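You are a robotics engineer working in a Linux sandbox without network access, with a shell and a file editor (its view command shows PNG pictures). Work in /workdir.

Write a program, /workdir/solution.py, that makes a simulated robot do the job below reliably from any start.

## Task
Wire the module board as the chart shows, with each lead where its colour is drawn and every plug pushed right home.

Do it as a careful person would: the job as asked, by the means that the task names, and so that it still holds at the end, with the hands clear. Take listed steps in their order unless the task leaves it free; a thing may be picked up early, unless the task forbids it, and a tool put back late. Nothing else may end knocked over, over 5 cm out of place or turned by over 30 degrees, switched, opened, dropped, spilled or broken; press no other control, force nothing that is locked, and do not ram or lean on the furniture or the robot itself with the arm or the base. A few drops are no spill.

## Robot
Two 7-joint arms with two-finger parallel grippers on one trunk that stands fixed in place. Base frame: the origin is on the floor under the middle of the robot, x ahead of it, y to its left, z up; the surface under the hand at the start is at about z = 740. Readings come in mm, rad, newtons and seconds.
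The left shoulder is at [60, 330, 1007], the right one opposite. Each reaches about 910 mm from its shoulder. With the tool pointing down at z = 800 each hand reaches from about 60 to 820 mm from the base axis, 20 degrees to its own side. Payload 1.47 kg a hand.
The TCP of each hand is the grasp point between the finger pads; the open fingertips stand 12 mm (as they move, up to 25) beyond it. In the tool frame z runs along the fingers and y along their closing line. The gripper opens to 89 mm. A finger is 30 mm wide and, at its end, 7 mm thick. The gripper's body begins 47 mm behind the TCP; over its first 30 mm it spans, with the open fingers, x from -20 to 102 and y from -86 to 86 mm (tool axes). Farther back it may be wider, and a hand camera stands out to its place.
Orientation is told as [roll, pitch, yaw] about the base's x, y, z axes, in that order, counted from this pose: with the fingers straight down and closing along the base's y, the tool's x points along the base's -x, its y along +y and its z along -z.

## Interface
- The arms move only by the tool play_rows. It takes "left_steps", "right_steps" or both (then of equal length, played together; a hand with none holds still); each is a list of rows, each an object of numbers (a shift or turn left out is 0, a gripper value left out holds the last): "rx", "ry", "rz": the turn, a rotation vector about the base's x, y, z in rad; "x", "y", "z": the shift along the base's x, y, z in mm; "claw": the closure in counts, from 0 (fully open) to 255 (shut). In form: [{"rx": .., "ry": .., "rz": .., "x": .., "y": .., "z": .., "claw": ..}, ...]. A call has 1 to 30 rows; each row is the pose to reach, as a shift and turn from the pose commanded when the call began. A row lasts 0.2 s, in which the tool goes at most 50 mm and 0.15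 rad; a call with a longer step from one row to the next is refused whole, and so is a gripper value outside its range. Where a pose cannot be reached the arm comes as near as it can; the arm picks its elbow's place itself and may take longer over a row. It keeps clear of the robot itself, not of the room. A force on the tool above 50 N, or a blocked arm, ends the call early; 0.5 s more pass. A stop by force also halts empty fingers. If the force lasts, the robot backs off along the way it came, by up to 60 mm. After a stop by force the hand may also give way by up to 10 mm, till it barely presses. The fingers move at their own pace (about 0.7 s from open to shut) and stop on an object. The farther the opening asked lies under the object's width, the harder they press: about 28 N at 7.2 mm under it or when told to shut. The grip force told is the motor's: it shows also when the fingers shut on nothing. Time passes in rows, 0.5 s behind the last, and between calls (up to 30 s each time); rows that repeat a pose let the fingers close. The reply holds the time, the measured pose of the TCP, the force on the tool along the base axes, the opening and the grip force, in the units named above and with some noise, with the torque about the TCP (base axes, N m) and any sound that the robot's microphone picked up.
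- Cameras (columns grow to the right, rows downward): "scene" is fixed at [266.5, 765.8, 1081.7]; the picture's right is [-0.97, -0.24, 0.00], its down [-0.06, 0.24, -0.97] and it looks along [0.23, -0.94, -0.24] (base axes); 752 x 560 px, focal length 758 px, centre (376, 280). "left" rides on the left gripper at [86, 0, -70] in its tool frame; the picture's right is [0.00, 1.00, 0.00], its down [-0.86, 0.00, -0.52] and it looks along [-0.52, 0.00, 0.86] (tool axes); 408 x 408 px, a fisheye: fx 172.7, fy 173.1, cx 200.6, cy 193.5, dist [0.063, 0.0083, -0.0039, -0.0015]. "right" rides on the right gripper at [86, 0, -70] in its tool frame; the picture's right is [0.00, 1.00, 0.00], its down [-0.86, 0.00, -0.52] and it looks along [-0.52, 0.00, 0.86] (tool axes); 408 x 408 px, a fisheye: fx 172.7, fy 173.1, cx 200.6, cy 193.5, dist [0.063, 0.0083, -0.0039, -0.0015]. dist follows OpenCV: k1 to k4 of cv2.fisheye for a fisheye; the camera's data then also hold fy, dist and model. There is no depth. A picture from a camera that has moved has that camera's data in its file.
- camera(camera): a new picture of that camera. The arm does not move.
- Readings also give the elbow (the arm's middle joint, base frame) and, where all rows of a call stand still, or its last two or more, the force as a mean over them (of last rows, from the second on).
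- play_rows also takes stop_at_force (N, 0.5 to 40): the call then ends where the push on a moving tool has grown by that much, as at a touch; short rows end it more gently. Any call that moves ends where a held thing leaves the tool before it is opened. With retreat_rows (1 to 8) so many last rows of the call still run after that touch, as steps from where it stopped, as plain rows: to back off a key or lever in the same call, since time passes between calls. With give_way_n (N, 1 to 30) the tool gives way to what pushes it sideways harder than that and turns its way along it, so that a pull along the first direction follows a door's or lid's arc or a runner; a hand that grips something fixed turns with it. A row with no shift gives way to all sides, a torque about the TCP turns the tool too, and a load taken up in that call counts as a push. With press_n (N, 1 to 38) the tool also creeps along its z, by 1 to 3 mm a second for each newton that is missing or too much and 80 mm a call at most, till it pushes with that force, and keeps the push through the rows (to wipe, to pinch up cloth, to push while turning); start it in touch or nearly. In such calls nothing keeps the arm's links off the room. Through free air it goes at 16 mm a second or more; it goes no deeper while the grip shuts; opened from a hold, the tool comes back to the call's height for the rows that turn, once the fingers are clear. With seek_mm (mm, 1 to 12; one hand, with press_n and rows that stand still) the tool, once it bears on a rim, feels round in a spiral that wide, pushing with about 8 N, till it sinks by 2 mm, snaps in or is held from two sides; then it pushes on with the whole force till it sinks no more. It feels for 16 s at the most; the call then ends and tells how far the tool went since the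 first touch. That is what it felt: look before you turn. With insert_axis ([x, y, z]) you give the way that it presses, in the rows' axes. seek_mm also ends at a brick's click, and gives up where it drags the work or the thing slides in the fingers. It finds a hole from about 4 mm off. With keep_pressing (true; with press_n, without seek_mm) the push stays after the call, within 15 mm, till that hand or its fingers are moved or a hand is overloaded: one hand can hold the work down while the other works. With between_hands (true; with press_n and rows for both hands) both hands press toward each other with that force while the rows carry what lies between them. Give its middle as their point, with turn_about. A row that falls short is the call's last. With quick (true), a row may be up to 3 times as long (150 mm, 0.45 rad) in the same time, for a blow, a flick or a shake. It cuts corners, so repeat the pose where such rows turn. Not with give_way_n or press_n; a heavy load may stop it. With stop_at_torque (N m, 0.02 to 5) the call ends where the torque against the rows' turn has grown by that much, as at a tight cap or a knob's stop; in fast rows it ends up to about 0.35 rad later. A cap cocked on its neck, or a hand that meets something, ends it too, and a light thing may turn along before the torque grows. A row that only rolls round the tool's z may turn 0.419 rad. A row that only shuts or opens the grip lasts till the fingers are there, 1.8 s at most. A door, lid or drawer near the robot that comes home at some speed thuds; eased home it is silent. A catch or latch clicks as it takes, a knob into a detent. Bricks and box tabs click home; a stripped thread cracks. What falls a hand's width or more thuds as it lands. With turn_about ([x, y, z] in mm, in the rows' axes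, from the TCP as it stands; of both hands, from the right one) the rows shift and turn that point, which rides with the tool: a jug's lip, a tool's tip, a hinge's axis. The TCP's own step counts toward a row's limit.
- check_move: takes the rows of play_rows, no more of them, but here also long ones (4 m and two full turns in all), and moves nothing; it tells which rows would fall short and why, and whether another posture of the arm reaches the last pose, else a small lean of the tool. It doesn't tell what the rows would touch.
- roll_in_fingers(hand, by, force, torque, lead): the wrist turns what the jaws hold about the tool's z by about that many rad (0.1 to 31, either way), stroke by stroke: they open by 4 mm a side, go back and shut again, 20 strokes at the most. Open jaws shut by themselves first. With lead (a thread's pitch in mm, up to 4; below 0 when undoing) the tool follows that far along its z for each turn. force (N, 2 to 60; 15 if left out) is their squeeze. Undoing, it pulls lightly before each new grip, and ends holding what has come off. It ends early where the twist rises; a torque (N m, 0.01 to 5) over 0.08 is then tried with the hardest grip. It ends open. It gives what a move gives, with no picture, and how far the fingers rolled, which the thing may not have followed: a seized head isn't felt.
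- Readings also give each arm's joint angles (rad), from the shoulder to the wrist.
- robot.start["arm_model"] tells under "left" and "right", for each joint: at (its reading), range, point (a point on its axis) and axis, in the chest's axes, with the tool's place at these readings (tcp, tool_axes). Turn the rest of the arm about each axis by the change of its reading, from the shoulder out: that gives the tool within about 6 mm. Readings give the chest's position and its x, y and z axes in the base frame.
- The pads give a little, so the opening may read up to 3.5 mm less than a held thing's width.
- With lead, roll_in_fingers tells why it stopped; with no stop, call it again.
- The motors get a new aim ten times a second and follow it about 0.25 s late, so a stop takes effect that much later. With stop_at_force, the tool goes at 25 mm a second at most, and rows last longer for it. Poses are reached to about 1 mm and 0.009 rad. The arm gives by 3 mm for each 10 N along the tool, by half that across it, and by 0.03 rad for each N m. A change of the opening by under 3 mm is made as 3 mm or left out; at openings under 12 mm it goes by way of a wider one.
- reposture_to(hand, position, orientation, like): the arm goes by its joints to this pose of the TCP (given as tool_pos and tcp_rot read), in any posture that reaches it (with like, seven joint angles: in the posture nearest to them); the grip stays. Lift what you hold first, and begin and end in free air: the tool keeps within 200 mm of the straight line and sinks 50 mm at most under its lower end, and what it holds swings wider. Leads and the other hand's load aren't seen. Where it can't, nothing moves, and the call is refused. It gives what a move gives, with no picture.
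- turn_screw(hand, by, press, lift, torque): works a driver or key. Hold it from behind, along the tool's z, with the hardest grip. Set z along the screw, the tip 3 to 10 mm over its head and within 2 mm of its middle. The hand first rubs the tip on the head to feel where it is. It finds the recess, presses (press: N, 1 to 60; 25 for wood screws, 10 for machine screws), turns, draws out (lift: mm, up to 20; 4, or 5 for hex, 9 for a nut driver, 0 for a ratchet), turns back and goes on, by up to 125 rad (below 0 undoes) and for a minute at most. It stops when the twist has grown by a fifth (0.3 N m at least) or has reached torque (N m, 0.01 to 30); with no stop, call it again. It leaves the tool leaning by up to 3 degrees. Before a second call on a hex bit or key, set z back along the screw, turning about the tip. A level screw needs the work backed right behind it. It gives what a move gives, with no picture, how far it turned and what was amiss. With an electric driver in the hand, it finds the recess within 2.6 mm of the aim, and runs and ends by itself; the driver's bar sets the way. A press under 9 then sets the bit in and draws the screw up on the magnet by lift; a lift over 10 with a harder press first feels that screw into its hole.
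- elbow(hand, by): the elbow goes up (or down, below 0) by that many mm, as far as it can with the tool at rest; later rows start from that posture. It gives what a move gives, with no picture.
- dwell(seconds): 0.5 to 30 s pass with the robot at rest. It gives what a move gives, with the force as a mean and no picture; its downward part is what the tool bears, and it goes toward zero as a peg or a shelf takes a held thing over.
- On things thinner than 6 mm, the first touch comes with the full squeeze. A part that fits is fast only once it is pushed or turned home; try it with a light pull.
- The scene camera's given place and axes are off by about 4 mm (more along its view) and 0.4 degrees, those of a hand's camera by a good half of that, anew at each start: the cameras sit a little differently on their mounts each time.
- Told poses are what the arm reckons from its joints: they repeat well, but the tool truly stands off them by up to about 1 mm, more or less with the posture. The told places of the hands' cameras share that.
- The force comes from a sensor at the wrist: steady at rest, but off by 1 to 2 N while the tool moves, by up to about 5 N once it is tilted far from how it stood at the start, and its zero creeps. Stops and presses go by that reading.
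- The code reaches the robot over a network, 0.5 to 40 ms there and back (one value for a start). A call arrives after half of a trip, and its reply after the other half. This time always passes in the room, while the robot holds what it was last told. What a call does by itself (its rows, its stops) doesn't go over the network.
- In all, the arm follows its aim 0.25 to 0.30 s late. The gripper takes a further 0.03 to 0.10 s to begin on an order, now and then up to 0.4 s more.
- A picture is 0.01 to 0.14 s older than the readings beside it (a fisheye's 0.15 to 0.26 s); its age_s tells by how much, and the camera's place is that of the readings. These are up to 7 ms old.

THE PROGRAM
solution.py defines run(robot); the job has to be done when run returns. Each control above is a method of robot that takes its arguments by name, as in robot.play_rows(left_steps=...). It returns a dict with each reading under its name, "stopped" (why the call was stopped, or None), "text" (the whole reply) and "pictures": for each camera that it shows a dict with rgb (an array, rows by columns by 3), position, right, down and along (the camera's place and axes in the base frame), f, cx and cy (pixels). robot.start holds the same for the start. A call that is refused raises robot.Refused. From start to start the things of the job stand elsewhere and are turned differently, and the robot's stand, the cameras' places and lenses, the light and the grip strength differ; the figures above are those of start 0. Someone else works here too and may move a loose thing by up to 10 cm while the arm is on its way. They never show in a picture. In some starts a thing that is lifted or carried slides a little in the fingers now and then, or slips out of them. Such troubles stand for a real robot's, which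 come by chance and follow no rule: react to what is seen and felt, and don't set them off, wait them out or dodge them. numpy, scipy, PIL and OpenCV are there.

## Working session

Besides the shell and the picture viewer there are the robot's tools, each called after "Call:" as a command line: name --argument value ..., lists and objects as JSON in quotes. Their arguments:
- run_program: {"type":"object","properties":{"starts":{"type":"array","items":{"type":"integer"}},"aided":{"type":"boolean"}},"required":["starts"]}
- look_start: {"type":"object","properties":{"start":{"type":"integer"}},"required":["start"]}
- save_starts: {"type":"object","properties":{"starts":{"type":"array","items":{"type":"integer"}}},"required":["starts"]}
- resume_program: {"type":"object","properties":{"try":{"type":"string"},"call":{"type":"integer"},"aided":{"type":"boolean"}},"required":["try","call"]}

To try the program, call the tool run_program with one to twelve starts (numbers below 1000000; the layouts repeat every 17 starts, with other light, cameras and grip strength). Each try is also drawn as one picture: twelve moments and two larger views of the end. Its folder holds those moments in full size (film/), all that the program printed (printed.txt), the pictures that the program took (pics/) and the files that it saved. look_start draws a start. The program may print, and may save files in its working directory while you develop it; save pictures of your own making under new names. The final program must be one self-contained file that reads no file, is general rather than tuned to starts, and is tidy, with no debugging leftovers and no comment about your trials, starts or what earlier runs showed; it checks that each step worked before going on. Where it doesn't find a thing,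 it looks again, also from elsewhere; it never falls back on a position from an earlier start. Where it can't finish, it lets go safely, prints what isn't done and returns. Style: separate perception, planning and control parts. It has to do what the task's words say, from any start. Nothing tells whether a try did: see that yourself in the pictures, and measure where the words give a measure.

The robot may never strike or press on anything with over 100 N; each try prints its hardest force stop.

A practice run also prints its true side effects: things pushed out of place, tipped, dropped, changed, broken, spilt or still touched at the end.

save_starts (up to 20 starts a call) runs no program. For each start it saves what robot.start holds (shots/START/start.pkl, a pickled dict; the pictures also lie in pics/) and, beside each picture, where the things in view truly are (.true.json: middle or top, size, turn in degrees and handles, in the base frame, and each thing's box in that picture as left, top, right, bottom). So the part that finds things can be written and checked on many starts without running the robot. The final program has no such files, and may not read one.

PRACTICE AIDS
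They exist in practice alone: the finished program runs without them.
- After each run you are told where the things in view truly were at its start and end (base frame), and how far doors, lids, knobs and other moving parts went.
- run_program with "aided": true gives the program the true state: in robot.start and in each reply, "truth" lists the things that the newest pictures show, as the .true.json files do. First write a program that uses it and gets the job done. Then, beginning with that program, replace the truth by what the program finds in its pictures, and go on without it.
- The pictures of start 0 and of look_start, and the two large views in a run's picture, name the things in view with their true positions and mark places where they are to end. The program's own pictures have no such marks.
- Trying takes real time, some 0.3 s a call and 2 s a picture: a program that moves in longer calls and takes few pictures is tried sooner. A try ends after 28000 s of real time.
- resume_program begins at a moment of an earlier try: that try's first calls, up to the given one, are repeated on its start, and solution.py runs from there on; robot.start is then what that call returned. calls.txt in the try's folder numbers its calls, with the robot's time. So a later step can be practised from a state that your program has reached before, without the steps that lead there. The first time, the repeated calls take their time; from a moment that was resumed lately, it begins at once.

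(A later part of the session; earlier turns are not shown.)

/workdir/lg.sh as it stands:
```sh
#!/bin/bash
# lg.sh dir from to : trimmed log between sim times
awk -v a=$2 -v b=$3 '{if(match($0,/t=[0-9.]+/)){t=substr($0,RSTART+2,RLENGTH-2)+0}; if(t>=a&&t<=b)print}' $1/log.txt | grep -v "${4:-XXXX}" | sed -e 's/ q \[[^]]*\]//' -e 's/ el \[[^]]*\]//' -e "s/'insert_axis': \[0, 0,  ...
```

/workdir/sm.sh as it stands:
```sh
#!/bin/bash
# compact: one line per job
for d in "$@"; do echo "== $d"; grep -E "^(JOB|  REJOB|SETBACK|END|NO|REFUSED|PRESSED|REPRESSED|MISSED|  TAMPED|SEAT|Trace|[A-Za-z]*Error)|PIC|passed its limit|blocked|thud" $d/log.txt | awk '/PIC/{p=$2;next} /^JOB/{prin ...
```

```bash
cd /workdir; cp -r src old/src_037; W=700 ./sm.sh runs/037_start* | sed -e 's/\( T[-0-9.]*\) \(8\.[3-9]\|9\.[0-9]\|10\.[0-9]\)/\1/g' -e 's/REPRESSED \([0-9]\) True True/R\1/g' | grep -v "|OK T-\?0\.[0-9] T-\?0\.[0-9]$"
```

```text
== runs/037_start34

#24 t=228 green [-152 -190 -29] h33 p-0 r L30 -> 8 f0 turn147 c4.8 |PRESSED False True [-0.3 -0 0.1] T2.0 T2.5 |NO: CURE T-0.1 T0.0
#38 t=493 yellow [-93 -87 -29] h-8 p-0 r L30 -> 4 f-15 turn-187 c4.5 |PRESSED False True [-0.6 1 -0.7] T-0.1 T0.2
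#48 t=683 black [-126 118 -29] h5 p-0 r L30 -> 7 f0 turn-185 c4.8 |OK T0.3 T-0.2 T0.0
#63 t=914 red [-130 140 -27] h171 p13 l L30 -> 2 f0 turn9 c0.7 |OK T-0.1 T-0.0 |END real=1827

== runs/037_start35

#24 t=232 blue [-143 -1 -29] h-18 p-0 r L30 -> 6 f15 turn-147 c4.2 |OK T2.3 T2.8 |NO: CURE T-0.0 T0.1
#33 t=392 blue [-67 -69 -17] h147 p32 l L30 -> 3 f-15 turn19 c1.5 |NO: EDGES 19.8 True |OK T0.3 T0.4 |NO: SNAG [-12 1 9]
#55 t=708 yellow [-45 160 -29] h97 p-0 l L0 d0 a34 r0 o17 -> None f-45 [-125 100 -24] turn38 c6.8 |SB is out of reach
#65 t=748 yellow [-45 160 -29] h97 p-0 l L0 d0 a34 r0 o17 -> None f-45 [-125 100 -24] turn38 c6.9 |SB is out of reach
#75 t=797 yellow [-0 24 12] h-180 p90 l L30 d5 a-8 r0 o26 -> 4 f15 turn15 c1.4 |OK T3.0 T3.1 |NO: CURE T-0.1 T-0.1
#82 t=952 yellow [-78 69 -24] h132 p22 l L30 -> 1 f0 turn48 c1.6 |OK T0.5 T0.6 |NO: SNAG [-6 1 3] |NO: SNAG [-26 -0 10]
#87 t=1039 red [-150 243 -29] h-12 p-0 l L30 d0 a-1 r0 o22 -> 2 f0 turn-168 c6.2 |OK T4.6 6.8 T0.2 T1.1 8.0 T-0.4 T6.5 6.1 T5.5 6.8
#92 t=1139 red [-93 210 -23] h-173 p23 l L30 -> 0 f-15 turn-21 c1.2 |NO: EDGES 18.6 True |OK T-0.0 T-0.0 T0.9 T0.3 T0.3 |R1 T4.3 T0.1 T-0.1 |R3 T-0.2 T-0.2 |R4 T-0.4 T-0.1 |R5 T3.5 T4.1 |NO: SHOVE |R6 T-0.2 T-0.3 |R7 T-0.1 T-0.0 |R8 T0.2 T0.1 |R9 |END real=2341

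== runs/037_start36

#14 t=73 blue [-123 34 -29] h30 p-0 l L30 -> 3 f0 turn150 c3.6 |OK T1.9 T2.5 |NO: CURE T-0.3 T-0.1
#33 t=382 yellow [-155 -76 -26] h-150 p13 l L30 -> 1 f15 turn-15 c2.4 |OK T0.3 T0.1 |NO WAY left [357 153 875] 0
#43 t=544 green [-100 -106 -24] h161 p19 l L30 -> 5 f0 turn19 c1.0 |PRESSED False True [-1.7 -0.7 -5 ] T0.2 T0.7 T0.3
#53 t=742 black [-82 -181 -24] h134 p24 r L30 -> 7 f0 turn46 c1.4 |NO: EDGES 19.6 True |NO: EDGES 19.1 False |PRESSED False True [3.5 -1 7.1] |NO: CURE T0.9 T0.1 T0.5
#67 t=1144 red [-104 153 -22] h-178 p27 l L30 -> 0 f15 turn13 c2.1 |OK T-0.0 T0.1 |END real=2094

== runs/037_start37

#19 t=152 blue [-61 -35 -18] h158 p32 l L36 -> 3 f1 turn22 c2.5 |OK T-0.0 T-0.1 |NO WAY left [356 143 875] 0
#59 t=771 red [-93 151 -26] h-176 p15 l L36 -> 2 f16 turn12 c3.1 |OK T-0.1 T-0.0 |NO WAY left [480 271 810] 1 |END real=1642

== runs/037_start38

#14 t=73 blue [-93 9 -27] h4 p7 l L30 -> 3 f-0 turn176 c2.9 |PRESSED False True [-0.2 0.7 8.3] T3.0 T3.2 |NO: CURE T-0.0 T-0.2
#37 t=474 green [-121 -205 -25] h-163 p14 r L22 -> 5 f15 turn-2 c2.4 |OK T-0.0 T0.1 |NO: SNAG [-19 -5 15]
#54 t=664 yellow [-0 24 12] h180 p90 r L22 d5 a-8 r0 o26 -> 4 f-0 turn-0 c2.4 |SB did not come out of its socket |NO WAY right [482 194 890] 0 |NO WAY right [482 194 890] 0 |NO WAY right [482 194 890] 0
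#63 t=726 yellow [-0 24 12] h180 p90 r L22 d5 a-8 r0 o26 -> 4 f-0 turn-0 c2.4 |SB is held back S4:0/0.08
#67 t=780 red [-173 175 -29] h16 p-0 l L30 -> 2 f15 turn179 c4.6 |OK T2.2 T2.6 |NO: CURE T-0.3 T-0.1
#88 t=1099 black [-77 -156 -22] h-147 p27 r L30 -> 9 f15 turn-18 c1.2 |NO: EDGES 19.0 True |NO: EDGES 19.7 True |OK T-0.0 T-0.1 T0.1 T0.2 |R3 T0.2 T0.2 |R5 T8.6 7.1 T7.1 T5.8 |NO: SHOVE |R6 T-0.1 T0.1 |R8
#109 t=1373 yellow
#118 t=1499 yellow [-130 71 -26] h157 p17 l L30 -> 1 f-15 turn8 c1.4 |OK T0.5 T0.1 S3:1/0.42 S5:1/0.45 S6:1/0.45 T3.9 T4.1 |NO: SHOVE |NO: SNAG [-56 -1 40] |NO: SNAG [-70 -1 15] |REPRESSED 3 False True |END real=2604

== runs/037_start39

#29 t=308 blue [-85 -77 -22] h-161 p24 r L30 -> 3 f-0 turn-19 c1.2 |SB is held back
#63 t=803 black [-95 -147 -24] h-148 p21 r L30 -> 9 f-0 turn-32 c1.3 |OK T-0.0 T0.1 T0.3 T0.3 |R0 T0.4 T0.2 |R2 T-0.1 T-0.1 |R6 |END real=1735

== runs/037_start40

#19 t=161 blue [-101 -54 -24] h154 p21 l L30 -> 3 f15 turn41 c2.5 |OK T-0.1 T-0.0 |NO WAY left [357 144 875] 0
#34 t=386 yellow [-120 -83 -29] h78 p-0 l L22 -> 4 f15 turn117 c5.0 |OK T-0.0 T-0.5 T-0.0 T-0.4
#59 t=780 red [-112 246 -27] h166 p15 l L30 -> 0 f-30 turn-16 c2.0 |OK T-0.1 T-0.1 |NO WAY left [481 272 810] 1 |END real=1681

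== runs/037_start41

#19 t=152 blue [-89 -67 -24] h143 p21 l L30 -> 3 f-0 turn37 c1.3 |OK T0.6 T0.1 T0.4
#39 t=468 yellow [-146 12 -29] h169 p-0 l L30 -> 1 f-0 turn11 c2.2 |NO: not found |NO: not found |SB did not find its socket S1:0/0.0
#46 t=595 yellow [-141 10 -29] h-141 p-0 l L30 -> 1 f-0 turn-40 c2.4 |OK T0.8 T0.6 |NO: SNAG [-17 -1 13]
#61 t=814 black [-130 124 -29] h-18 p-0 l L30 -> 7 f-0 turn-162 c4.8 |OK T1.1 T-0.4 13.9 T-0.8 12.1 T0.1 T-0.1
#66 t=920 black [-76 -167 -23] h-135 p25 r L30 -> 9 f-0 turn-45 c1.0 |NO: EDGES 19.5 True |NO: EDGES 18.9 True |MISSED [-3.3 -2.7 -1 ] 60.8 |SB is not between the fingers
#70 t=968 black [-74 -165 -23] h-135 p25 r L30 -> 9 f-0 turn-46 c1.0 |NO: EDGES 20.1 True |OK T0.1 T0.1 T0.4 T0.4 |R0 T1.0 T0.4 T0.9 T0.2 T0.9 T0.3 |NO: SNAG [-10 0 6] |REPRESSED 1 False True T0.2 T0.5 |R2 T0.3 T0.5 |R3 T4.1 T5.1 |NO: SHOVE |R4 T0.4 T0.2 |R6 T0.3 T0.4 |R0 T0.9 T0.4 T0.4 |R1 T0.4 T0.3 |R5 T-0.2 T-0.2 |R7 T-0.1 T2.0 T2.0 |NO: SHOVE |R8 T0.3 T-0.2 T0

== runs/037_start42

#56 t=694 yellow
#62 t=738 yellow
#71 t=853 yellow [-56 116 -22] h128 p30 l L30 d0 a-1 r-19 o30 -> 1 f15 turn56 c3.8 |OK T0.4 T0.8 |NO: SNAG [-22 -6 18] T-0.0 T0.4 |R0 T0.9 T0.5 |NO: SNAG [-26 -8 20] |REPRESSED 1 False True T0.1 T-0.1 |R2 T0.8 T-0.0 T0.8 T0.2 T0.3 |R3 T-0.0 T-0.0 |R4 T0.1 T0.1 |R5 T-0.1 T0.1 |R6 T0.1 T-0.3 |R7 T1.2 T0.1 11.2 T3.2 T3.8 |NO: SHOVE |R8 T0.1 T-0.2 |R9 T0.3 T0.1 |R0 T0.6 T0.7 10

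== runs/037_start43

#34 t=370 green
#38 t=411 yellow [-92 -120 -29] h1 p-0 r L30 -> 4 f0 turn-181 c4.9 |PRESSED False True [10.2 -0.7 10.8] |NO: CURE |NO: not found |NO: not found |NO PLUG in 4 14.1 |SB did not stay in its socket S4:0/0.0
#54 t=771 green [-97 -135 -26] h169 p12 r L30 -> 5 f-15 turn-4 c1.1 |PRESSED False True [-0.4 -0.3 -4.7] T0.0 T0.0
#64 t=961 black [-127 -238 -27] h-149 p15 r L30 -> 9 f0 turn-31 c1.1 |NO: not found |NO: not found |SB did not find its socket S9:0/0.09
#71 t=1081 black
#85 t=1266 yellow [-116 104 -29] h-145 p-0 l L30 -> 1 f0 turn-35 c2.2 |OK T0.0 T0.1 |END real=2263

== runs/037_start44

#59 t=759 black [-112 -195 -27] h-169 p14 r L22 -> 9 f0 turn-11 c1.6 |NO: EDGES 18.4 True |OK T-0.0 T-0.0 S3:1/0.57 |END real=1672

== runs/037_start45

#14 t=72 blue [-84 35 -29] h5 p-0 l L30 -> 3 f0 turn176 c3.5 |OK T2.9 T2.7 |NO: CURE T0.2 T0.1
#35 t=399 red [-108 161 -29] h167 p-0 l L0 d0 a34 r0 o17 -> None f0 [-165 161 -24] turn14 c2.6 |SB is held back
#41 t=440 red
#60 t=714 yellow [-76 -66 -29] h-16 p-0 r L30 -> 4 f0 turn-164 c4.1 |PRESSED False True [0.4 -0.4 2.7] |NO: CURE T2.4 T2.3 |NO: CURE T0.9 T0.5
#78 t=1088 black [-85 125 -29] h-22 p-0 l L30 -> 9 f0 turn-157 c7.5 |NO: not found |PRESSED False True [14.4 0.4 4.9] |NO PLUG in 9 0.0 |SB did not stay in its socket S9:0/0.58 T-9.6 T-9.1 T-8.5 T-9.8 T-8.4 T-9.0 |NO PLUG in 9 10.5 |REPRESSED 9 False False
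#85 t=1273 black [-137 -106 -26] h164 p16 r L30 -> 7 f0 turn16 c0.9 |OK T1.1 T0.9
#90 t=1348 black [-151 -225 -29] h149 p-0 r L30 -> 9 f0 turn32 c1.6 |NO: EDGES 19.5 False |OK T0.1 T0.1 T2.8 T2.5 |NO: SHOVE |R2 T0.3 T0.3 |R3 T-0.1 T0.3 |R6 |END real=2473
```

```bash
cd /workdir; for a in "41 468 560" "43 411 520" "43 961 1050" "45 1088 1200" "36 742 830"; do set -- $a; echo "== $a"; ./lg.sh runs/037_start$1 $2 $3 "SURVEY\|swing\|PIC" | grep -E "JOB|CLOSE|HOLD| AT |seek|NO|PRESSED|g[0-9.]* *$" | grep -v "rows3\|rows1\|rows5" | cut -c1-150 | head -16; done
```

```text
== 41 468 560
JOB t=468 yellow [-145. 12. -29.] h170 p-0 l lean30 d0 a-1 r0 o30 -> 1 f-0 turn10 c2.2
CLOSE yellow [-146. 12. -29.] h169 p-0 m0.79 err [2. -0.9 -2.8] tilt 79
 REJOB t=475 yellow [-146. 12. -29.] h169 p-0 l lean30 d0 a-1 r0 o30 -> 1 f-0 turn10 c2.2
CLOSE yellow [-146. 12. -29.] h169 p-0 m0.76 err [1.6 -0.8 -2.8] tilt 79
 REJOB t=480 yellow [-146. 12. -29.] h169 p-0 l lean30 d0 a-1 r0 o30 -> 1 f-0 turn11 c2.2
 AT [0. -0.2 -0.6]
 t=485.1 l rows2 [572. 108.9 770.] F [0.26 0.49 0.02] g13.9 
 HOLD2 g13.9 est [-0. 0. 0.] [0. -0.] m0.00 true [1.4 0.1 3.2] tilt 10
 t=517.5 l rows7 [670.6 272.3 814.9] F [-1.41 0.65 6.89] g13.9 {'press_n': 12.0, 'seek_mm': 6} went [-8.7, 0.9, -5.7]
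NO: not found
== 43 411 520
JOB t=411 yellow [-93. -120. -29.] h0 p-0 r lean30 d0 a-1 r0 o30 -> 4 f0 turn-180 c4.9
CLOSE yellow [-92. -120. -29.] h1 p-0 m0.89 err [-0.1 -0.3 -0.2] tilt 90
 REJOB t=420 yellow [-92. -120. -29.] h1 p-0 r lean30 d0 a-1 r0 o30 -> 4 f0 turn-181 c4.9
CLOSE yellow [-92. -120. -29.] h1 p-0 m0.89 err [0.3 -0.4 -0.2] tilt 90
 REJOB t=425 yellow [-92. -120. -29.] h1 p-0 r lean30 d0 a-1 r0 o30 -> 4 f0 turn-181 c4.9
 AT [0. 0.4 -0.5]
 t=430.3 r rows2 [543.9 -170.1 770.8] F [0.04 -0.44 0.7] g14.1 
 HOLD2 g14.1 est [0. 0. 0.] [0. -0.] m0.00 true [1.5 -0.2 1.9] tilt 14
 t=462.9 r rows7 [638.2 -26.7 816.7] F [-0.48 -1.42 8.12] g14.1 {'press_n': 12.0, 'seek_mm': 6} went [9.3, -0.2, -5.3]|STOP sank
PRESSED False True [10.2 -0.7 10.8]
 t=485.5 r rows2 [637.1 -27.3 812.9] F [0.72 -0.2 0.95] g26.0 
 t=488.4 r rows2 [633.3 -25.9 810.8] F [0.52 -0.2 0.56] g14.1 
 t=505.4 r rows7 [635.1 -27.1 806.9] F [0.82 -0.38 8.43] g14.1 {'press_n': 12.0, 'seek_mm': 6} went [-0.8, -0.7, -0.7]|STOP sank
== 43 961 1050
JOB t=961 black [-125. -239. -29.] h-161 p-0 r lean22 d0 a-1 r0 o30 -> 9 f0 turn-18 c3.0
CLOSE black [-127. -238. -27.] h-149 p14 m0.81 err [0.6 0.8 -1.5] tilt 77
 REJOB t=967 black [-127. -238. -27.] h-149 p14 r lean30 d5 a-2 r0 o30 -> 9 f0 turn-31 c1.1
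CLOSE black [-127. -238. -27.] h-149 p15 m0.84 err [0.4 0.5 -1.6] tilt 77
 REJOB t=970 black [-127. -238. -27.] h-149 p15 r lean30 d5 a-2 r0 o30 -> 9 f0 turn-31 c1.1
 AT [0.8 -0.5 0.7]
 t=974.8 r rows2 [536.9 -282.7 772.3] F [-0.34 -0.27 -0.04] g14.1 
 HOLD2 g14.1 est [0. 0. 0.] [0. -0.] m0.00 true [6.4 -0.8 5.] tilt 30
 t=1007.1 r rows7 [619.8 -266.6 813.2] F [0. -0.37 8.03] g14.1 {'press_n': 12.0, 'seek_mm': 6} went [-13.4, 3.8, -12.6]|STOP sank
NO: not found
 t=1043.5 r rows7 [626.9 -269.3 809.6] F [-2.2 -0.55 9.28] g14.1 {'press_n': 12.0, 'seek_mm': 9} went [-5.8, 0.2, -6.8]|STOP sank
NO: not found
== 45 1088 1200
JOB t=1088 black [-85. 125. -29.] h-22 p-0 l lean30 d0 a-1 r0 o30 -> 9 f0 turn-157 c8.0
CLOSE black [-85. 125. -29.] h-22 p-0 m0.82 err [-1.2 0.9 0.4] tilt 90
 REJOB t=1096 black [-85. 125. -29.] h-22 p-0 l lean30 d0 a-1 r0 o30 -> 9 f0 turn-157 c7.6
CLOSE black [-85. 125. -29.] h-22 p-0 m0.85 err [-1.2 1.2 0.4] tilt 90
 REJOB t=1098 black [-85. 125. -29.] h-22 p-0 l lean30 d0 a-1 r0 o30 -> 9 f0 turn-157 c7.5
 AT [0.1 -0.7 -0.1]
 t=1103.4 l rows2 [602.2 130.7 771.9] F [-0.11 -0.36 0.86] g14.5 
 HOLD2 g14.5 est [0. 0. 0.] [0. 0.] m0.00 true [2.3 0.4 2.2] tilt 23
 t=1133.8 l rows7 [690.6 -215.5 820.3] F [-0.62 0.14 7.63] g14.0 {'press_n': 12.0, 'seek_mm': 6} went [10.6, 4.8, -1.1]
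NO: not found
 t=1176.6 l rows7 [691.8 -219.3 814.6] F [-0.16 -0.09 7.64] g14.0 {'press_n': 12.0, 'seek_mm': 9} went [12.1, 1.4, -5.7]|STOP sank
PRESSED False True [14.4 0.4 4.9]
 t=1199.1 l rows2 [693.9 -218.7 807.2] F [0.51 -0.38 0.62] g26.0 
== 36 742 830
JOB t=742 black [-82. -181. -25.] h135 p22 r lean30 d5 a-2 r0 o30 -> 7 f0 turn46 c1.4
CLOSE black [-82. -181. -25.] h134 p24 m0.84 err [-0.3 0. -1.7] tilt 69
 REJOB t=753 black [-82. -181. -25.] h134 p24 r lean30 d5 a-2 r0 o30 -> 7 f0 turn46 c1.4
CLOSE black [-82. -181. -24.] h134 p24 m0.85 err [-0.4 -0.1 -1.5] tilt 69
 REJOB t=758 black [-82. -181. -24.] h134 p24 r lean30 d5 a-2 r0 o30 -> 7 f0 turn46 c1.4
 AT [-0.1 0.3 -0.4]
 t=762.9 r rows2 [527. -137. 776.1] F [-0.74 -0.09 0.55] g19.6 
NO: EDGES 19.6 True
 t=764.3 r rows2 [526.4 -137.3 775.6] F [-0.66 -0.11 0.24] g29.9 
 AT [-0.5 0.4 0.4]
 t=772.6 r rows2 [521.5 -143. 774.9] F [-0.39 -0.22 0.19] g19.1 
NO: EDGES 19.1 False
 HOLD2 g19.1 est [-0. -0. 0.] [-0. 0.] m0.00 true [-0.5 0.3 2.] tilt 3
 t=801.2 r rows7 [588.4 -72.3 815.] F [-0.85 -1.01 7.61] g14.1 {'press_n': 12.0, 'seek_mm': 6} went [4.7, -0.9, -5.8]|STOP sank
PRESSED False True [3.5 -1. 7.1]
 t=824.4 r rows2 [586.9 -72.5 813.] F [-0.56 -0.03 -0.16] g26.0 
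```

```bash
cd /workdir && ls && cat build.py && wc -l src/*.py && cat src/p1.py
```

```text
ba0.py
build.py
cam0.py
e1.py
e2.py
e3.py
e30.py
e31.py
e4.py
e40.py
e41.py
e5.py
ed.py
lg.sh
lib0.py
lib1.py
log.txt
mkexp.py
mont.py
old
pf.py
pics
runs
shots
sm.sh
sol.py
solution.py
src
start0
t.py
t1.py
t10.py
t11.py
t12.py
t13.py
t14.py
t15.py
t16.py
t17.py
t18.py
t19.py
t2.py
t20.py
t21.py
t22.py
t23.py
t24.py
t25.py
t26.py
t27.py
t28.py
t29.py
t3.py
t30.py
t4.py
t5.py
t6.py
t7.py
t8.py
t9.py
tl.py
v
vw.py
x1.py
x10.py
x11.py
x2.py
x3.py
x4.py
x5.py
x6.py
x7.py
x8.py
x9.py
import sys,glob,re
final='final' in sys.argv
out=''
for f in sorted(glob.glob('/workdir/src/p[0-9].py')):
    out+=open(f).read()
if final:
    out=''.join(l for l in out.splitlines(True) if '#DBG' not in l)
else:
    out+=open('/workdir/src/dbg.py').read()
open('/workdir/sol.py','w').write(out)
if 'put' in sys.argv or final: open('/workdir/solution.py','w').write(out)
   60 src/dbg.py
  175 src/p1.py
  470 src/p2.py
  490 src/p3.py
  226 src/p4.py
  597 src/p5.py
 2018 total
"""Wire a module board as its chart shows, with every plug pushed home.

The hand cameras are calibrated on the board's sockets and the wiring is read off the chart.
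Each plug is then taken where it lies, stood on its nose and pressed in till it clicks.
Lengths are in mm and angles in rad; a pose is a 4 x 4 matrix in the base frame.
"""
import itertools
from collections import Counter
from copy import copy
from dataclasses import dataclass, field, replace
from functools import lru_cache

import cv2
import numpy as np
from scipy.optimize import least_squares
from scipy.spatial.transform import Rotation

# ======================================================================================
# Shapes and geometry
# ======================================================================================

COLOURS = ("red", "yellow", "green", "blue", "black")
SIDES = {"left": 1, "right": -1}
OTHER_SIDE = {"left": "right", "right": "left"}
DEG = np.pi / 180
UP = np.array([0.0, 0.0, 1.0])
FINGERS_DOWN = np.diag([-1.0, 1.0, -1.0])
BENCH_HEIGHT = 740.0

# A plug's frame has its origin in the middle and x toward the nose.
TIP, FRONT, REAR, TAIL = 28.0, 12.0, -18.0, -28.0
BODY_HALF, NOSE_RADIUS, CORD_RADIUS = 7.0, 4.0, 2.0
CORD_LENGTH = 300.0

# The board's frame has its origin amid the row of sockets, x toward the chart and z up.
SOCKETS = np.array([[0.0, (2 - i // 2) * 98 + (-24 if i % 2 else 24), 0.0] for i in range(10)])
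RING_RADIUS = 11.0
BENCH = -36.0
MODULES = np.array([[-26.0, -243.0, BENCH], [84.0, 243.0, -1.0]])
BASE_PLATE = np.array([[-31.0, -265.0, BENCH], [90.0, 265.0, BENCH + 4]])
RAISED_PARTS = np.array([[42.0, -230.0, BENCH], [86.0, 230.0, 32.0]])
WORK_ZONE = np.array([[-305.0, -480.0, BENCH], [75.0, 450.0, 90.0]])

FINGER_END, FINGER_HALF_WIDTH = 25.0, 15.0


def unit(vectors):
    vectors = np.asarray(vectors, float)
    return vectors / (np.linalg.norm(vectors, axis=-1, keepdims=True) + 1e-12)


def wrap(angle):
    return (angle + np.pi) % (2 * np.pi) - np.pi


def rotation(vector):
    return cv2.Rodrigues(np.array(vector, float))[0]


def rotation_vector(matrix):
    return Rotation.from_matrix(matrix).as_rotvec()


def make_pose(position, axes=np.eye(3)):
    pose = np.eye(4)
    pose[:3, :3], pose[:3, 3] = axes, position
    return pose


def aimed(position, heading, pitch=0.0, roll=0.0):
    """The pose whose x axis has this heading and dips by this pitch."""
    axes = rotation([0, 0, heading]) @ rotation([0, pitch, 0]) @ rotation([roll, 0, 0])
    return make_pose(position, axes)


def heading_of(pose):
    return np.arctan2(pose[1, 0], pose[0, 0])


def pitch_of(pose):
    return -np.arcsin(np.clip(pose[2, 0], -1, 1))


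def shifted(pose, shift):
    return make_pose(pose[:3, 3] + shift, pose[:3, :3])


def carried(pose, points):
    """Points given in a pose's frame, in the outer frame."""
    return np.asarray(points, float) @ pose[:3, :3].T + pose[:3, 3]


def within(pose, points):
    """Points of the outer frame, in a pose's frame."""
    return (np.asarray(points, float) - pose[:3, 3]) @ pose[:3, :3]


def distance(a, b):
    return np.linalg.norm(np.asarray(a, float) - b, axis=-1)


def box_distance(points, box):
    """Signed distance of points from a box given by its two corners."""
    beyond = np.maximum(box[0] - points, points - box[1])
    return np.linalg.norm(np.maximum(beyond, 0), axis=-1) + np.minimum(beyond.max(axis=-1), 0)


def prism(corners, y_from, y_to, step=11.0):
    """A grid of points that fills a four-cornered (x, z) outline drawn out along y."""
    a, b, c, d = np.array(corners, float)
    u, v, w = np.meshgrid(*(np.linspace(0, 1, int(np.ceil(length / step)) + 1)
                            for length in (distance(a, b), distance(a, d), abs(y_to - y_from))))
    u, v, w = u.reshape(-1, 1), v.reshape(-1, 1), w.ravel()
    flat = (1 - v) * ((1 - u) * a + u * b) + v * ((1 - u) * d + u * c)
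    return np.column_stack([flat[:, 0], y_from + w * (y_to - y_from), flat[:, 1]])


def block(x_from, x_to, y_from, y_to, z_from, z_to, step=11.0):
    corners = [(x_from, z_from), (x_to, z_from), (x_to, z_to), (x_from, z_to)]
    return prism(corners, y_from, y_to, step)


@lru_cache(maxsize=None)
def hand_parts(gap):
    """The convex parts of a hand at this opening, as points in the tool frame."""
    inner, wide = gap / 2, FINGER_HALF_WIDTH
    finger = [block(-wide, wide, inner, inner + 7, 17, FINGER_END, 5),
              block(-wide, wide, inner, inner + 13, -12, 17, 8),
              block(-13, 13, inner, inner + 22, -28, -12),
              block(-10, 10, 4, inner + 51, -50, -28)]
    return finger + [part * [1, -1, 1] for part in finger] + [
        block(-25, 35, -54, 54, -150, -47, 18),
        block(-56, -30, -15, 15, -118, -80, 15),
        prism([(74, -73), (95, -62), (111, -84), (91, -96)], -12, 12),
        prism([(35, -112), (88, -82), (93, -91), (40, -122)], -5, 5)]


def circle(x, radius, count=8):
    angles = np.arange(count) * 2 * np.pi / count
    return np.column_stack([np.full(count, x), radius * np.cos(angles), radius * np.sin(angles)])


def rounded_square(x, half, corner):
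    flat = half - corner
    return np.array([(x, a * y, b * z) for y, z in ((half, flat), (flat, half))
                     for a in (-1, 1) for b in (-1, 1)])


PLUG_PARTS = (np.vstack([rounded_square(x, BODY_HALF, 1.5) for x in (REAR, FRONT)]),
              np.vstack([circle(FRONT, NOSE_RADIUS), circle(TIP, NOSE_RADIUS)]),
              np.vstack([circle(REAR, NOSE_RADIUS), circle(TAIL, 2.5)]),
              np.vstack([circle(TAIL, CORD_RADIUS), circle(TAIL - 9, CORD_RADIUS)]))


@dataclass(eq=False)
class Plug:
    colour: str
    pose: np.ndarray
    match: float = 1.0

    @property
    def middle(self):
        return self.pose[:3, 3]

    @property
    def axis(self):
        return self.pose[:3, 0]


class Unfinished(Exception):
    """The job cannot be carried on."""


class Setback(Exception):
    """A step went wrong in a way that a new attempt may mend."""
```

```bash
cd /workdir && cat src/p2.py
```

```text
# ======================================================================================
# Perception
# ======================================================================================

def sample(image, pixels):
    """The image's values at these (column, row) places; zero outside it."""
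    flat = pixels.reshape(-1, 2).astype(np.float32)
    padded = np.resize(flat, (-(-len(flat) // 1024), 1024, 2))
    values = cv2.remap(image, padded, None, cv2.INTER_LINEAR, borderValue=0)
    depth = image.shape[2:]
    return values.reshape(-1, *depth)[:len(flat)].reshape(pixels.shape[:-1] + depth)


def smoothstep(values, low, high):
    return np.clip((values - low) / (high - low), 0, 1).astype(np.float32)


def colour_evidence(rgb, colour, free, span):
    """How surely each white-balanced pixel has this colour; span is the widest black thing."""
    red, green, blue = cv2.split(rgb)
    value = np.maximum(np.maximum(red, green), blue) + 6
    if colour == "black":
        kernel = np.ones((span | 1, span | 1), np.uint8)
        surround = np.where(free, cv2.blur(value, (3, 3)), np.median(value[free]) if free.any() else 1)
        surround = cv2.morphologyEx(surround.astype(np.float32), cv2.MORPH_CLOSE, kernel)
        chroma = (value - 6 - np.minimum(np.minimum(red, green), blue)) / (value + 20)
        return smoothstep(value / surround, 0.68, 0.42) * smoothstep(chroma, 0.34, 0.22)
    lead, low, high = {"red": (red - np.maximum(green, blue), 0.24, 0.52),
                       "yellow": (np.minimum(red, green) - blue, 0.22, 0.48),
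                       "green": (green - np.maximum(red, blue), 0.05, 0.27),
                       "blue": (blue - np.maximum(red, green), 0.08, 0.36)}[colour]
    return smoothstep(lead / value, low, high)


class View:
    """A picture, the camera that took it, and which of its pixels the robot leaves free."""

    def __init__(self, camera, picture, robot_parts=()):
        self.camera = camera
        self.rgb = np.asarray(picture["rgb"], np.float32)
        self.shape = self.rgb.shape[:2]
        self.told = make_pose(picture["position"],
                              np.array([picture[k] for k in ("right", "down", "along")]).T)
        self.pose = self.told
        self.focal = (picture["f"], picture.get("fy", picture["f"]))
        self.centre = (picture["cx"], picture["cy"])
        self.fisheye = tuple(picture["dist"]) if picture.get("model") == "fisheye" else ()
        self.robot_parts = robot_parts

    def remount(self, error):
        """Correct the camera's told place by a shift and a turn in its own axes."""
        self.pose = self.told @ make_pose(error[:3], rotation(error[3:]))

    def project(self, points):
        local = within(self.pose, points)
        if not self.fisheye:
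            return local[..., :2] / np.maximum(local[..., 2:], 1) * self.focal + self.centre
        radius = np.hypot(local[..., 0], local[..., 1]) + 1e-9
        angle = np.minimum(np.arctan2(radius, local[..., 2]), 1.7)
        scale = angle * np.polyval(self.fisheye[::-1] + (1,), angle * angle) / radius
        return local[..., :2] * scale[..., None] * self.focal + self.centre

    def pixel_size(self, point):
        return distance(point, self.pose[:3, 3]) / self.focal[0]

    def covered_by(self, parts, margin):
        """The pixels that convex parts cover, widened by a margin in pixels."""
        mask = np.zeros(self.shape, np.uint8)
        for points in parts:
            ahead = points[within(self.pose, points)[:, 2] > 12]
            if len(ahead) > 2:
                outline = np.clip(self.project(ahead), -3000, 3000).round().astype(np.int32)
                cv2.fillConvexPoly(mask, cv2.convexHull(outline), 1)
        return cv2.dilate(mask, np.ones((2 * margin + 1,) * 2, np.uint8)) > 0

    def free_pixels(self):
        free = ~self.covered_by(self.robot_parts, 2)
        if self.fisheye:
            rows, columns = np.indices(self.shape)
            free &= np.hypot(columns - self.centre[0], rows - self.centre[1]) < 1.16 * self.focal[0]
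        return free.astype(np.float32)

    def flattened(self, plane, xs, ys):
        """The picture laid onto a grid in a pose's x-y plane, and where that grid is in view."""
        x, y = np.meshgrid(xs, ys)
        pixels = self.project(carried(plane, np.dstack([x, y, np.zeros_like(x)])))
        return sample(self.rgb, pixels), sample(self.free_pixels(), pixels) > 0.9


# ---- The board and the cameras' mounts -----------------------------------------------

def find_rings(view, plane, xs, ys):
    """The middles of the dark or coloured socket rings that lie on a 1 mm grid in a plane."""
    flat, seen = view.flattened(plane, xs, ys)
    grey = flat.min(axis=2)
    reach = int(RING_RADIUS) + 4
    radius = np.hypot(*np.mgrid[-reach:reach + 1, -reach:reach + 1])
    template = smoothstep(radius, RING_RADIUS - 1, RING_RADIUS + 1)
    band = ((radius > 6) & (radius < reach)).astype(np.float32)
    score = np.nan_to_num(cv2.matchTemplate(grey, template, cv2.TM_CCOEFF_NORMED, mask=band))
    score[np.abs(score) > 1.01] = 0
    peaks = (score == cv2.dilate(score, np.ones((21, 21), np.uint8))) & (score > 0.85)
    middles = []
    for j, i in np.argwhere(peaks[1:-1, 1:-1]) + 1:
        window = np.s_[j:j + 2 * reach + 1, i:i + 2 * reach + 1]
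        if seen[window][band > 0].all() and grey[window].std() > 0.2 * grey[window].mean():
            di, dj = (0.5 * (a - c) / min(a - 2 * b + c, -1e-6)
                      for a, b, c in (score[j, i - 1:i + 2], score[j - 1:j + 2, i]))
            middles.append([xs[i + reach] + di, ys[j + reach] + dj, 0])
    return carried(plane, np.reshape(middles, (-1, 3)))


def find_board(views):
    """The board's rough pose, or None unless both ends of the socket row are certain."""
    plane = make_pose([0, 0, BENCH_HEIGHT - BENCH])
    rings = np.vstack([find_rings(view, plane, np.arange(430.0, 880), np.arange(-520.0, 520))
                       for view in views])
    guesses = []
    for ring, socket, heading in itertools.product(rings, SOCKETS, np.arange(-20, 21) * DEG):
        board = aimed(ring - rotation([0, 0, heading]) @ socket, heading)
        misses = distance(carried(board, SOCKETS)[:, None], rings).min(axis=1)
        if max(misses[0], misses[-1]) < 20:
            guesses.append((np.maximum(0, 1 - misses / 25).sum(), board))
    score, board = max(guesses, key=lambda guess: guess[0], default=(0, None))
    return board if score > 5 else None


def sight_sockets(view, board):
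    """Which sockets a view shows, and at which pixels."""
    rings = find_rings(view, board, np.arange(-40.0, 41), np.arange(-265.0, 266))
    misses = distance(rings[:, None], carried(board, SOCKETS))
    near = misses.min(axis=1) < 18
    return misses.argmin(axis=1)[near], view.project(rings[near])


def calibrate(views, board, height_spread):
    """The board's exact pose and each camera's mount error, from the sockets in many views."""
    cameras = sorted({view.camera for view in views})
    mount_spread = [2, 2, 4, 0.006, 0.006, 0.006]
    spread = np.r_[50, 50, height_spread, 0.3, np.tile(mount_spread, len(cameras))]
    guess = np.r_[board[:3, 3], heading_of(board), np.zeros(6 * len(cameras))]

    def unpack(scaled):
        values = guess + scaled * spread
        mounts = dict(zip(cameras, values[4:].reshape(-1, 6)))
        for view in views:
            view.remount(mounts[view.camera])
        return aimed(values[:3], values[3]), mounts

    def misses(scaled):
        sockets = carried(unpack(scaled)[0], SOCKETS)
        seen = [(view.project(sockets[numbers]) - pixels).ravel()
                for view, (numbers, pixels) in zip(views, sightings)]
        return np.concatenate(seen + [0.25 * scaled])

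    scaled = np.zeros(len(guess))
    for _ in range(2):
        sightings = [sight_sockets(view, board) for view in views]
        scaled = least_squares(misses, scaled, loss="soft_l1", f_scale=0.3).x
        board, mounts = unpack(scaled)
    useful = Counter(view.camera for view, (numbers, _) in zip(views, sightings) if len(numbers) > 2)
    return board, mounts, useful


def white_of(views, board):
    """A camera's colour cast, from the board's neutral top."""
    spots = carried(board, [(x, y + 16 * side, 0) for _, y, _ in SOCKETS
                            for side in (-1, 1) for x in (-14, 8)])
    colours = []
    for view in views:
        pixels = view.project(spots)
        colours.append(sample(view.rgb, pixels)[sample(view.free_pixels(), pixels) > 0.9])
    colours = np.vstack(colours)
    bright = colours[colours.sum(axis=1) >= np.median(colours.sum(axis=1))]
    return np.median(bright / bright.mean(axis=1, keepdims=True), axis=0).astype(np.float32)


# ---- The chart -----------------------------------------------------------------------

def read_chart(view, board, white):
    """The colours of the chart's ten socket dots from left to right, or None."""
    sheet = board @ aimed([130, 0, BENCH], 0, -64 * DEG)
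    flat, seen = view.flattened(sheet, np.arange(40.0, 400), np.arange(520.0, -520, -1))
    dots = []
    for colour in COLOURS:
        blobs = cv2.GaussianBlur(colour_evidence(flat / white, colour, seen, 31) * seen, None, 3)
        peaks = (blobs == cv2.dilate(blobs, np.ones((15, 15), np.uint8))) & (blobs > 0.65)
        dots += [(blobs[j, i], colour, (j, i)) for j, i in np.argwhere(peaks)]
    dots = sorted(sorted(dots, reverse=True)[:60], key=lambda dot: dot[2][0])
    places = np.array([dot[2] for dot in dots], float)
    rows = []
    for first, last in itertools.combinations(range(len(dots)), 2):
        length, along = distance(places[last], places[first]), unit(places[last] - places[first])
        if not 200 < length < 520 or along[0] < 0.9:
            continue
        offsets = places[first:last + 1] - places[first]
        members = first + np.flatnonzero(np.abs(offsets @ [along[1], -along[0]]) < 4)
        colours = [dots[k][1] for k in members]
        if sorted(colours) == sorted(2 * COLOURS):
            steps = np.diff(places[members] @ along) + 1e-6
            if np.abs(np.log(np.abs(steps[1:] / steps[:-1]))).max() < 0.3:
                rows.append((sum(dots[k][0] for k in members), tuple(colours)))
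    return max(rows)[1] if rows else None


# ---- The plugs -----------------------------------------------------------------------

@lru_cache(maxsize=None)
def board_marks(colour):
    """The parts of the board that could pass for a plug of this colour, in the board's frame."""
    edges = np.linspace(MODULES[0, 1], MODULES[1, 1], 11)
    marks = [circle(0, RING_RADIUS + 1, 12)[:, ::-1] + socket for socket in SOCKETS]
    marks += [block(*RAISED_PARTS[:, 0], a, b, 0, RAISED_PARTS[1, 2], 50)
              for a, b in zip(edges, edges[1:])]
    if colour in ("black", "blue"):
        marks += [block(BASE_PLATE[0, 0], MODULES[0, 0], a, b, BENCH, -2, 50)
                  for a, b in zip(edges, edges[1:])]
        marks += [block(*MODULES[:, 0], y - 2, y + 2, -3 if abs(y) < 200 else BENCH, -2, 50)
                  for y in edges[::2]]
    return marks


class Sight:
    """What one view shows of one colour, and where the view can tell."""

    def __init__(self, view, colour, white, board):
        self.view = view
        free = view.free_pixels()
        self.value = colour_evidence(view.rgb / white, colour, free > 0, 45 if view.fisheye else 35)
        self.known = free * ~view.covered_by([carried(board, mark) for mark in board_marks(colour)], 1)

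    def without(self, plugs):
        """This sight, blind to the pixels that these plugs account for."""
        sight = copy(self)
        parts = [carried(plug.pose, part) for plug in plugs for part in PLUG_PARTS]
        sight.known = self.known * ~self.view.covered_by(parts, 1)
        return sight

    def at(self, points):
        """Evidence (times its certainty) and certainty at points in space."""
        layers = np.dstack([self.value * self.known, self.known])
        return np.moveaxis(sample(layers, self.view.project(points)), -1, 0)

    def weight(self, point):
        """How exactly this view places a thing at this point, per mm."""
        mount_error = 0.5 if self.view.fisheye else 1.5
        return 1 / np.hypot(mount_error, 0.5 * self.view.pixel_size(point))


def likely_middles(sights, board):
    """Points that look like the inside of a plug's body from every view that shows them."""
    step = 3.0
    x, y = np.meshgrid(*(np.arange(low, high, step) for low, high in WORK_ZONE.T[:2]))
    found = []
    for height in BENCH + BODY_HALF + np.array([0, 6, 13, 20, 28, 36, 45, 55, 67, 80]):
        points = carried(board, np.dstack([x, y, np.full_like(x, height)]))
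        shown = np.array([[cv2.GaussianBlur(layer, None, 3.5 / step) for layer in sight.at(points)]
                          for sight in sights])
        lacking = (shown[:, 1] - shown[:, 0]).max(axis=0)
        score = shown[:, 0].sum(axis=0) / (shown[:, 1].sum(axis=0) + 0.3) - 0.5 * lacking
        clear = box_distance(within(board, points), MODULES) > BODY_HALF - 3
        good = clear & (score > 0.36) & (score > cv2.dilate(score, np.ones((5, 5), np.uint8)) - 0.08)
        found.append(np.column_stack([points[good], score[good] - 0.002 * (height - BENCH)]))
    found = np.vstack(found)
    return found[np.argsort(-found[:, 3])[:260], :3]


# Probes on and around a plug: along its axis, across it, and whether the plug is there.
PROBES = np.array([(s, across, 1) for s in (-14, -3, 8) for across in (-4, 4)]
                  + [(s, 0, 1) for s in (-34, -24, 16, 20, 25)]
                  + [(s, side * across, -1) for side in (-1, 1)
                     for s, across in ((-27, 8), (-12, 13), (6, 13), (22, 9))]
                  + [(35, 0, -1), (39, 0, -1)], float)


def plug_guesses(sights, board, middles):
    """Rough plug poses as (score, middle, heading, pitch), the best first."""
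    if not len(middles):
        return []
    angles = np.array([(heading, pitch * DEG) for pitch in (-40, -20, 0, 20, 40, 60, 80)
                       for heading in np.arange(0, 360, 12 / np.cos(pitch * DEG)) * DEG])
    axes = Rotation.from_euler("ZY", angles).apply([1, 0, 0])
    total, weight = np.zeros((2, len(middles), len(axes)))
    for sight in sights:
        across = np.cross(axes, unit(middles - sight.view.pose[:3, 3])[:, None])
        points = (middles[:, None, None] + axes[:, None] * PROBES[:, :1]
                  + unit(across)[:, :, None] * PROBES[:, 1:2])
        value, known = sight.at(points)
        trust = sight.weight(middles)[:, None] * np.linalg.norm(across, axis=-1)
        total += trust * ((2 * value - known) @ PROBES[:, 2])
        weight += trust * (0.7 * known.sum(axis=-1) + 0.3 * len(PROBES))
    height = within(board, middles)[:, 2:] - BENCH - BODY_HALF
    sunk = np.maximum(0, TIP * np.abs(axes[:, 2]) - 4 - height)
    score = total / weight - 0.02 * sunk - 0.001 * height - 0.05 * np.abs(axes[:, 2])
    best = score.argmax(axis=1)
    return sorted(((score[k, b], middles[k], *angles[b]) for k, b in enumerate(best)),
                  key=lambda guess: -guess[0])


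def outline_distance(view, poses, pixels):
    """How many pixels outside the outline of some plugs these pixels are."""
    nearest = np.inf
    for pose, part in itertools.product(poses, PLUG_PARTS):
        corners = view.project(carried(pose, part))
        corners = corners[cv2.convexHull(corners.astype(np.float32), returnPoints=False).ravel()]
        outward = unit(np.roll(corners, -1, axis=0) - corners)[:, ::-1] * [1, -1]
        nearest = np.minimum(nearest, (pixels @ outward.T - (corners * outward).sum(axis=1)).max(axis=1))
    return nearest


class Patch:
    """The pixels of a sight around some plugs, for comparing them with the plugs' outline."""

    def __init__(self, sight, poses):
        view = self.view = sight.view
        middle = poses[0][:3, 3]
        margin = 1.5 + 4 / view.pixel_size(middle)
        corners = view.project(np.vstack([carried(pose, np.vstack(PLUG_PARTS[:3])) for pose in poses]))
        low = np.clip(corners.min(axis=0) - margin, 0, view.shape[::-1]).astype(int)
        high = np.clip(corners.max(axis=0) + margin + 1, 0, view.shape[::-1]).astype(int)
        pixels = np.mgrid[low[0]:high[0], low[1]:high[1]].reshape(2, -1).T
        near = outline_distance(view, poses, pixels) < margin
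        known = sight.known[pixels[:, 1], pixels[:, 0]] > 0
        self.pixels = pixels[near & known]
        self.value = sight.value[self.pixels[:, 1], self.pixels[:, 0]]
        self.shown = len(self.pixels) / max(1, near.sum())
        self.trust = sight.weight(middle)
        self.scale = 0.25 * view.pixel_size(middle) ** 1.5 * self.trust

    def outline(self, poses):
        return 0.5 - 0.5 * np.tanh(outline_distance(self.view, poses, self.pixels) / 1.1)

    def misses(self, poses):
        return self.scale * (self.outline(poses) - self.value)

    def match(self, poses):
        outline = self.outline(poses)
        common = np.minimum(outline, self.value).sum()
        return common / (outline.sum() + 0.5 * (self.value.sum() - common) + 1e-6)


def patches_around(sights, poses):
    return [patch for patch in (Patch(sight, poses) for sight in sights) if patch.shown > 0.15]


def outline_match(sights, poses):
    """How well plugs in these poses agree with the sights, from 0 to 1."""
    patches = patches_around(sights, poses)
    trust = [patch.trust * patch.shown for patch in patches]
    return np.dot(trust, [patch.match(poses) for patch in patches]) / (sum(trust) + 0.03)


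def fit_outline(sights, poses_of, spread):
    """Fit poses_of(values) to the sights, each value being about zero within its spread."""
    scaled = np.zeros(len(spread))
    for _ in range(2):
        patches = patches_around(sights, poses_of(scaled * spread))

        def misses(trial):
            poses = poses_of(trial * spread)
            return np.concatenate([patch.misses(poses) for patch in patches] + [trial])

        scaled = least_squares(misses, scaled, ftol=2e-3, max_nfev=10).x
    poses = poses_of(scaled * spread)
    return poses, outline_match(sights, poses)


def fit_lying(sights, poses):
    """Fit plugs that lie flat by sliding and turning them."""
    return fit_outline(sights, lambda values: [pose @ aimed([x, y, 0], turn) for pose, (x, y, turn)
                                               in zip(poses, values.reshape(-1, 3))],
                       np.tile([8, 8, 0.4], len(poses)))


def fit_plug(sights, board, middle, heading, pitch):
    """The plug pose near a guess that fits the sights best, and how well it matches them."""
    (pose,), match = fit_outline(
        sights, lambda v: [aimed(middle + v[:3], heading + v[3], pitch + v[4], v[5])],
        np.array([8, 8, 4, 0.4, 0.2, 0.15]))
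    resting = board[2, 3] + BENCH + BODY_HALF
    if pose[2, 3] - resting + 0.5 * TIP * abs(pose[2, 0]) < 3:
        (pose,), match = fit_lying(sights, [aimed(np.r_[pose[:2, 3], resting], heading_of(pose))])
    return pose, match


def oddness(board, pose):
    """How much less credible a pose is for floating, having its nose up or being at the bench's edge."""
    x, _, height = within(board, pose[:3, 3])
    floating = height - BENCH - BODY_HALF - TIP * abs(pose[2, 0]) if x < MODULES[0, 0] - 20 else 0
    return (0.12 * smoothstep(floating, 8, 25) + 0.06 * smoothstep(pose[2, 0], 0.05, 0.2)
            + 0.15 * smoothstep(x - WORK_ZONE[0, 0], 55, 15))


def fit_either_way(colour, sights, board, middle, heading, pitch):
    """The better of the fits with the nose at the one end or at the other."""
    ahead = fit_plug(sights, board, middle, heading, pitch)
    pose = ahead[0]
    behind = fit_plug(sights, board, carried(pose, [FRONT + REAR, 0, 0]),
                      heading_of(pose) + np.pi, abs(pitch_of(pose)) * (pitch_of(pose) < 0))
    return max((Plug(colour, pose, match - oddness(board, pose)) for pose, match in (ahead, behind)),
               key=lambda plug: plug.match)


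def find_touching(colour, sights, board, middles):
    """Two plugs that lie flat against each other, in the cluster that these points lie in."""
    resting = middles[np.abs(within(board, middles)[:, 2] - BENCH - BODY_HALF) < 1]
    if not len(resting):
        return []
    grid = np.mgrid[-30:31:3, -30:31:3, 0:1].reshape(3, -1).T
    poses = np.array([aimed(resting[0] + offset, heading) for offset in grid
                      for heading in np.arange(0, 360, 12) * DEG])
    inside = PROBES[PROBES[:, 2] > 0, :2]
    points = poses[:, None, :3, 3] + inside @ poses[:, :3, :2].transpose(0, 2, 1)
    score = sum(sight.weight(resting[0]) * (sight.at(points) * [[[2]], [[-1]]]).sum(axis=(0, 2))
                for sight in sights)
    poses = poses[np.argsort(-score)[:200]]
    patches = patches_around(sights, poses)
    if not patches:
        return []
    outlines = np.array([np.concatenate([patch.scale * patch.outline([pose]) for patch in patches])
                         for pose in poses])
    overlap = outlines @ outlines.T
    alone = overlap.diagonal() - 2 * outlines @ np.concatenate([p.scale * p.value for p in patches])
    misfit = alone + alone[:, None] + 1.2 * overlap
    misfit[distance(poses[:, None, :3, 3], poses[:, :3, 3]) < 11] = np.inf
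    pair, match = fit_lying(sights, poses[list(np.unravel_index(misfit.argmin(), misfit.shape))])
    apart = distance(pair[0][:3, 3], pair[1][:3, 3]) > 11
    return [Plug(colour, pose, match) for pose in pair if apart]


def surest_plug(colour, sights, board, middles):
    """The plug near one of these points that the sights show best, or None."""
    guesses, best = plug_guesses(sights, board, middles), None
    for _ in range(3):
        if not guesses or guesses[0][0] < 0.3 or (best is not None and best.match > 0.78):
            break
        _, middle, heading, pitch = guesses[0]
        plug = fit_either_way(colour, sights, board, middle, heading, pitch)
        if plug.match > (0.55 if best is None else best.match):
            best = plug
        taken = np.array([[REAR - 4, -10, -14], [FRONT + 6, 10, 14]])
        guesses = [guess for guess in guesses if distance(guess[1], middle) > 8
                   and box_distance(within(plug.pose, guess[1]), taken) > 0]
    return best


def find_plugs(colour, sights, board, count):
    """The one or two loose plugs of a colour, as far as the sights show them."""
    middles = likely_middles(sights, board)
    first = surest_plug(colour, sights, board, middles)
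    plugs = [first] if first else []
    if count == 2 and first:
        rest = [sight.without(plugs) for sight in sights]
        second = surest_plug(colour, rest, board, likely_middles(rest, board))
        if second and distance(second.middle, first.middle) > 11:
            plugs.append(second)
    if count == 2 and (len(plugs) < 2 or plugs[1].match < 0.72
                       or distance(plugs[0].middle, plugs[1].middle) < 30):
        pair = find_touching(colour, sights, board, middles)
        if pair and pair[0].match > max([0.7] + [plug.match - 0.02 for plug in plugs]):
            return pair
    return plugs


def standing_match(sights, home):
    """How well the sights agree with a plug that stands in a socket, whether home or not."""
    return max(fit_outline(sights, lambda v: [shifted(home, v + proud * UP)], np.array([0.4, 0.4, 5]))[1]
               for proud in (0, 8))
```

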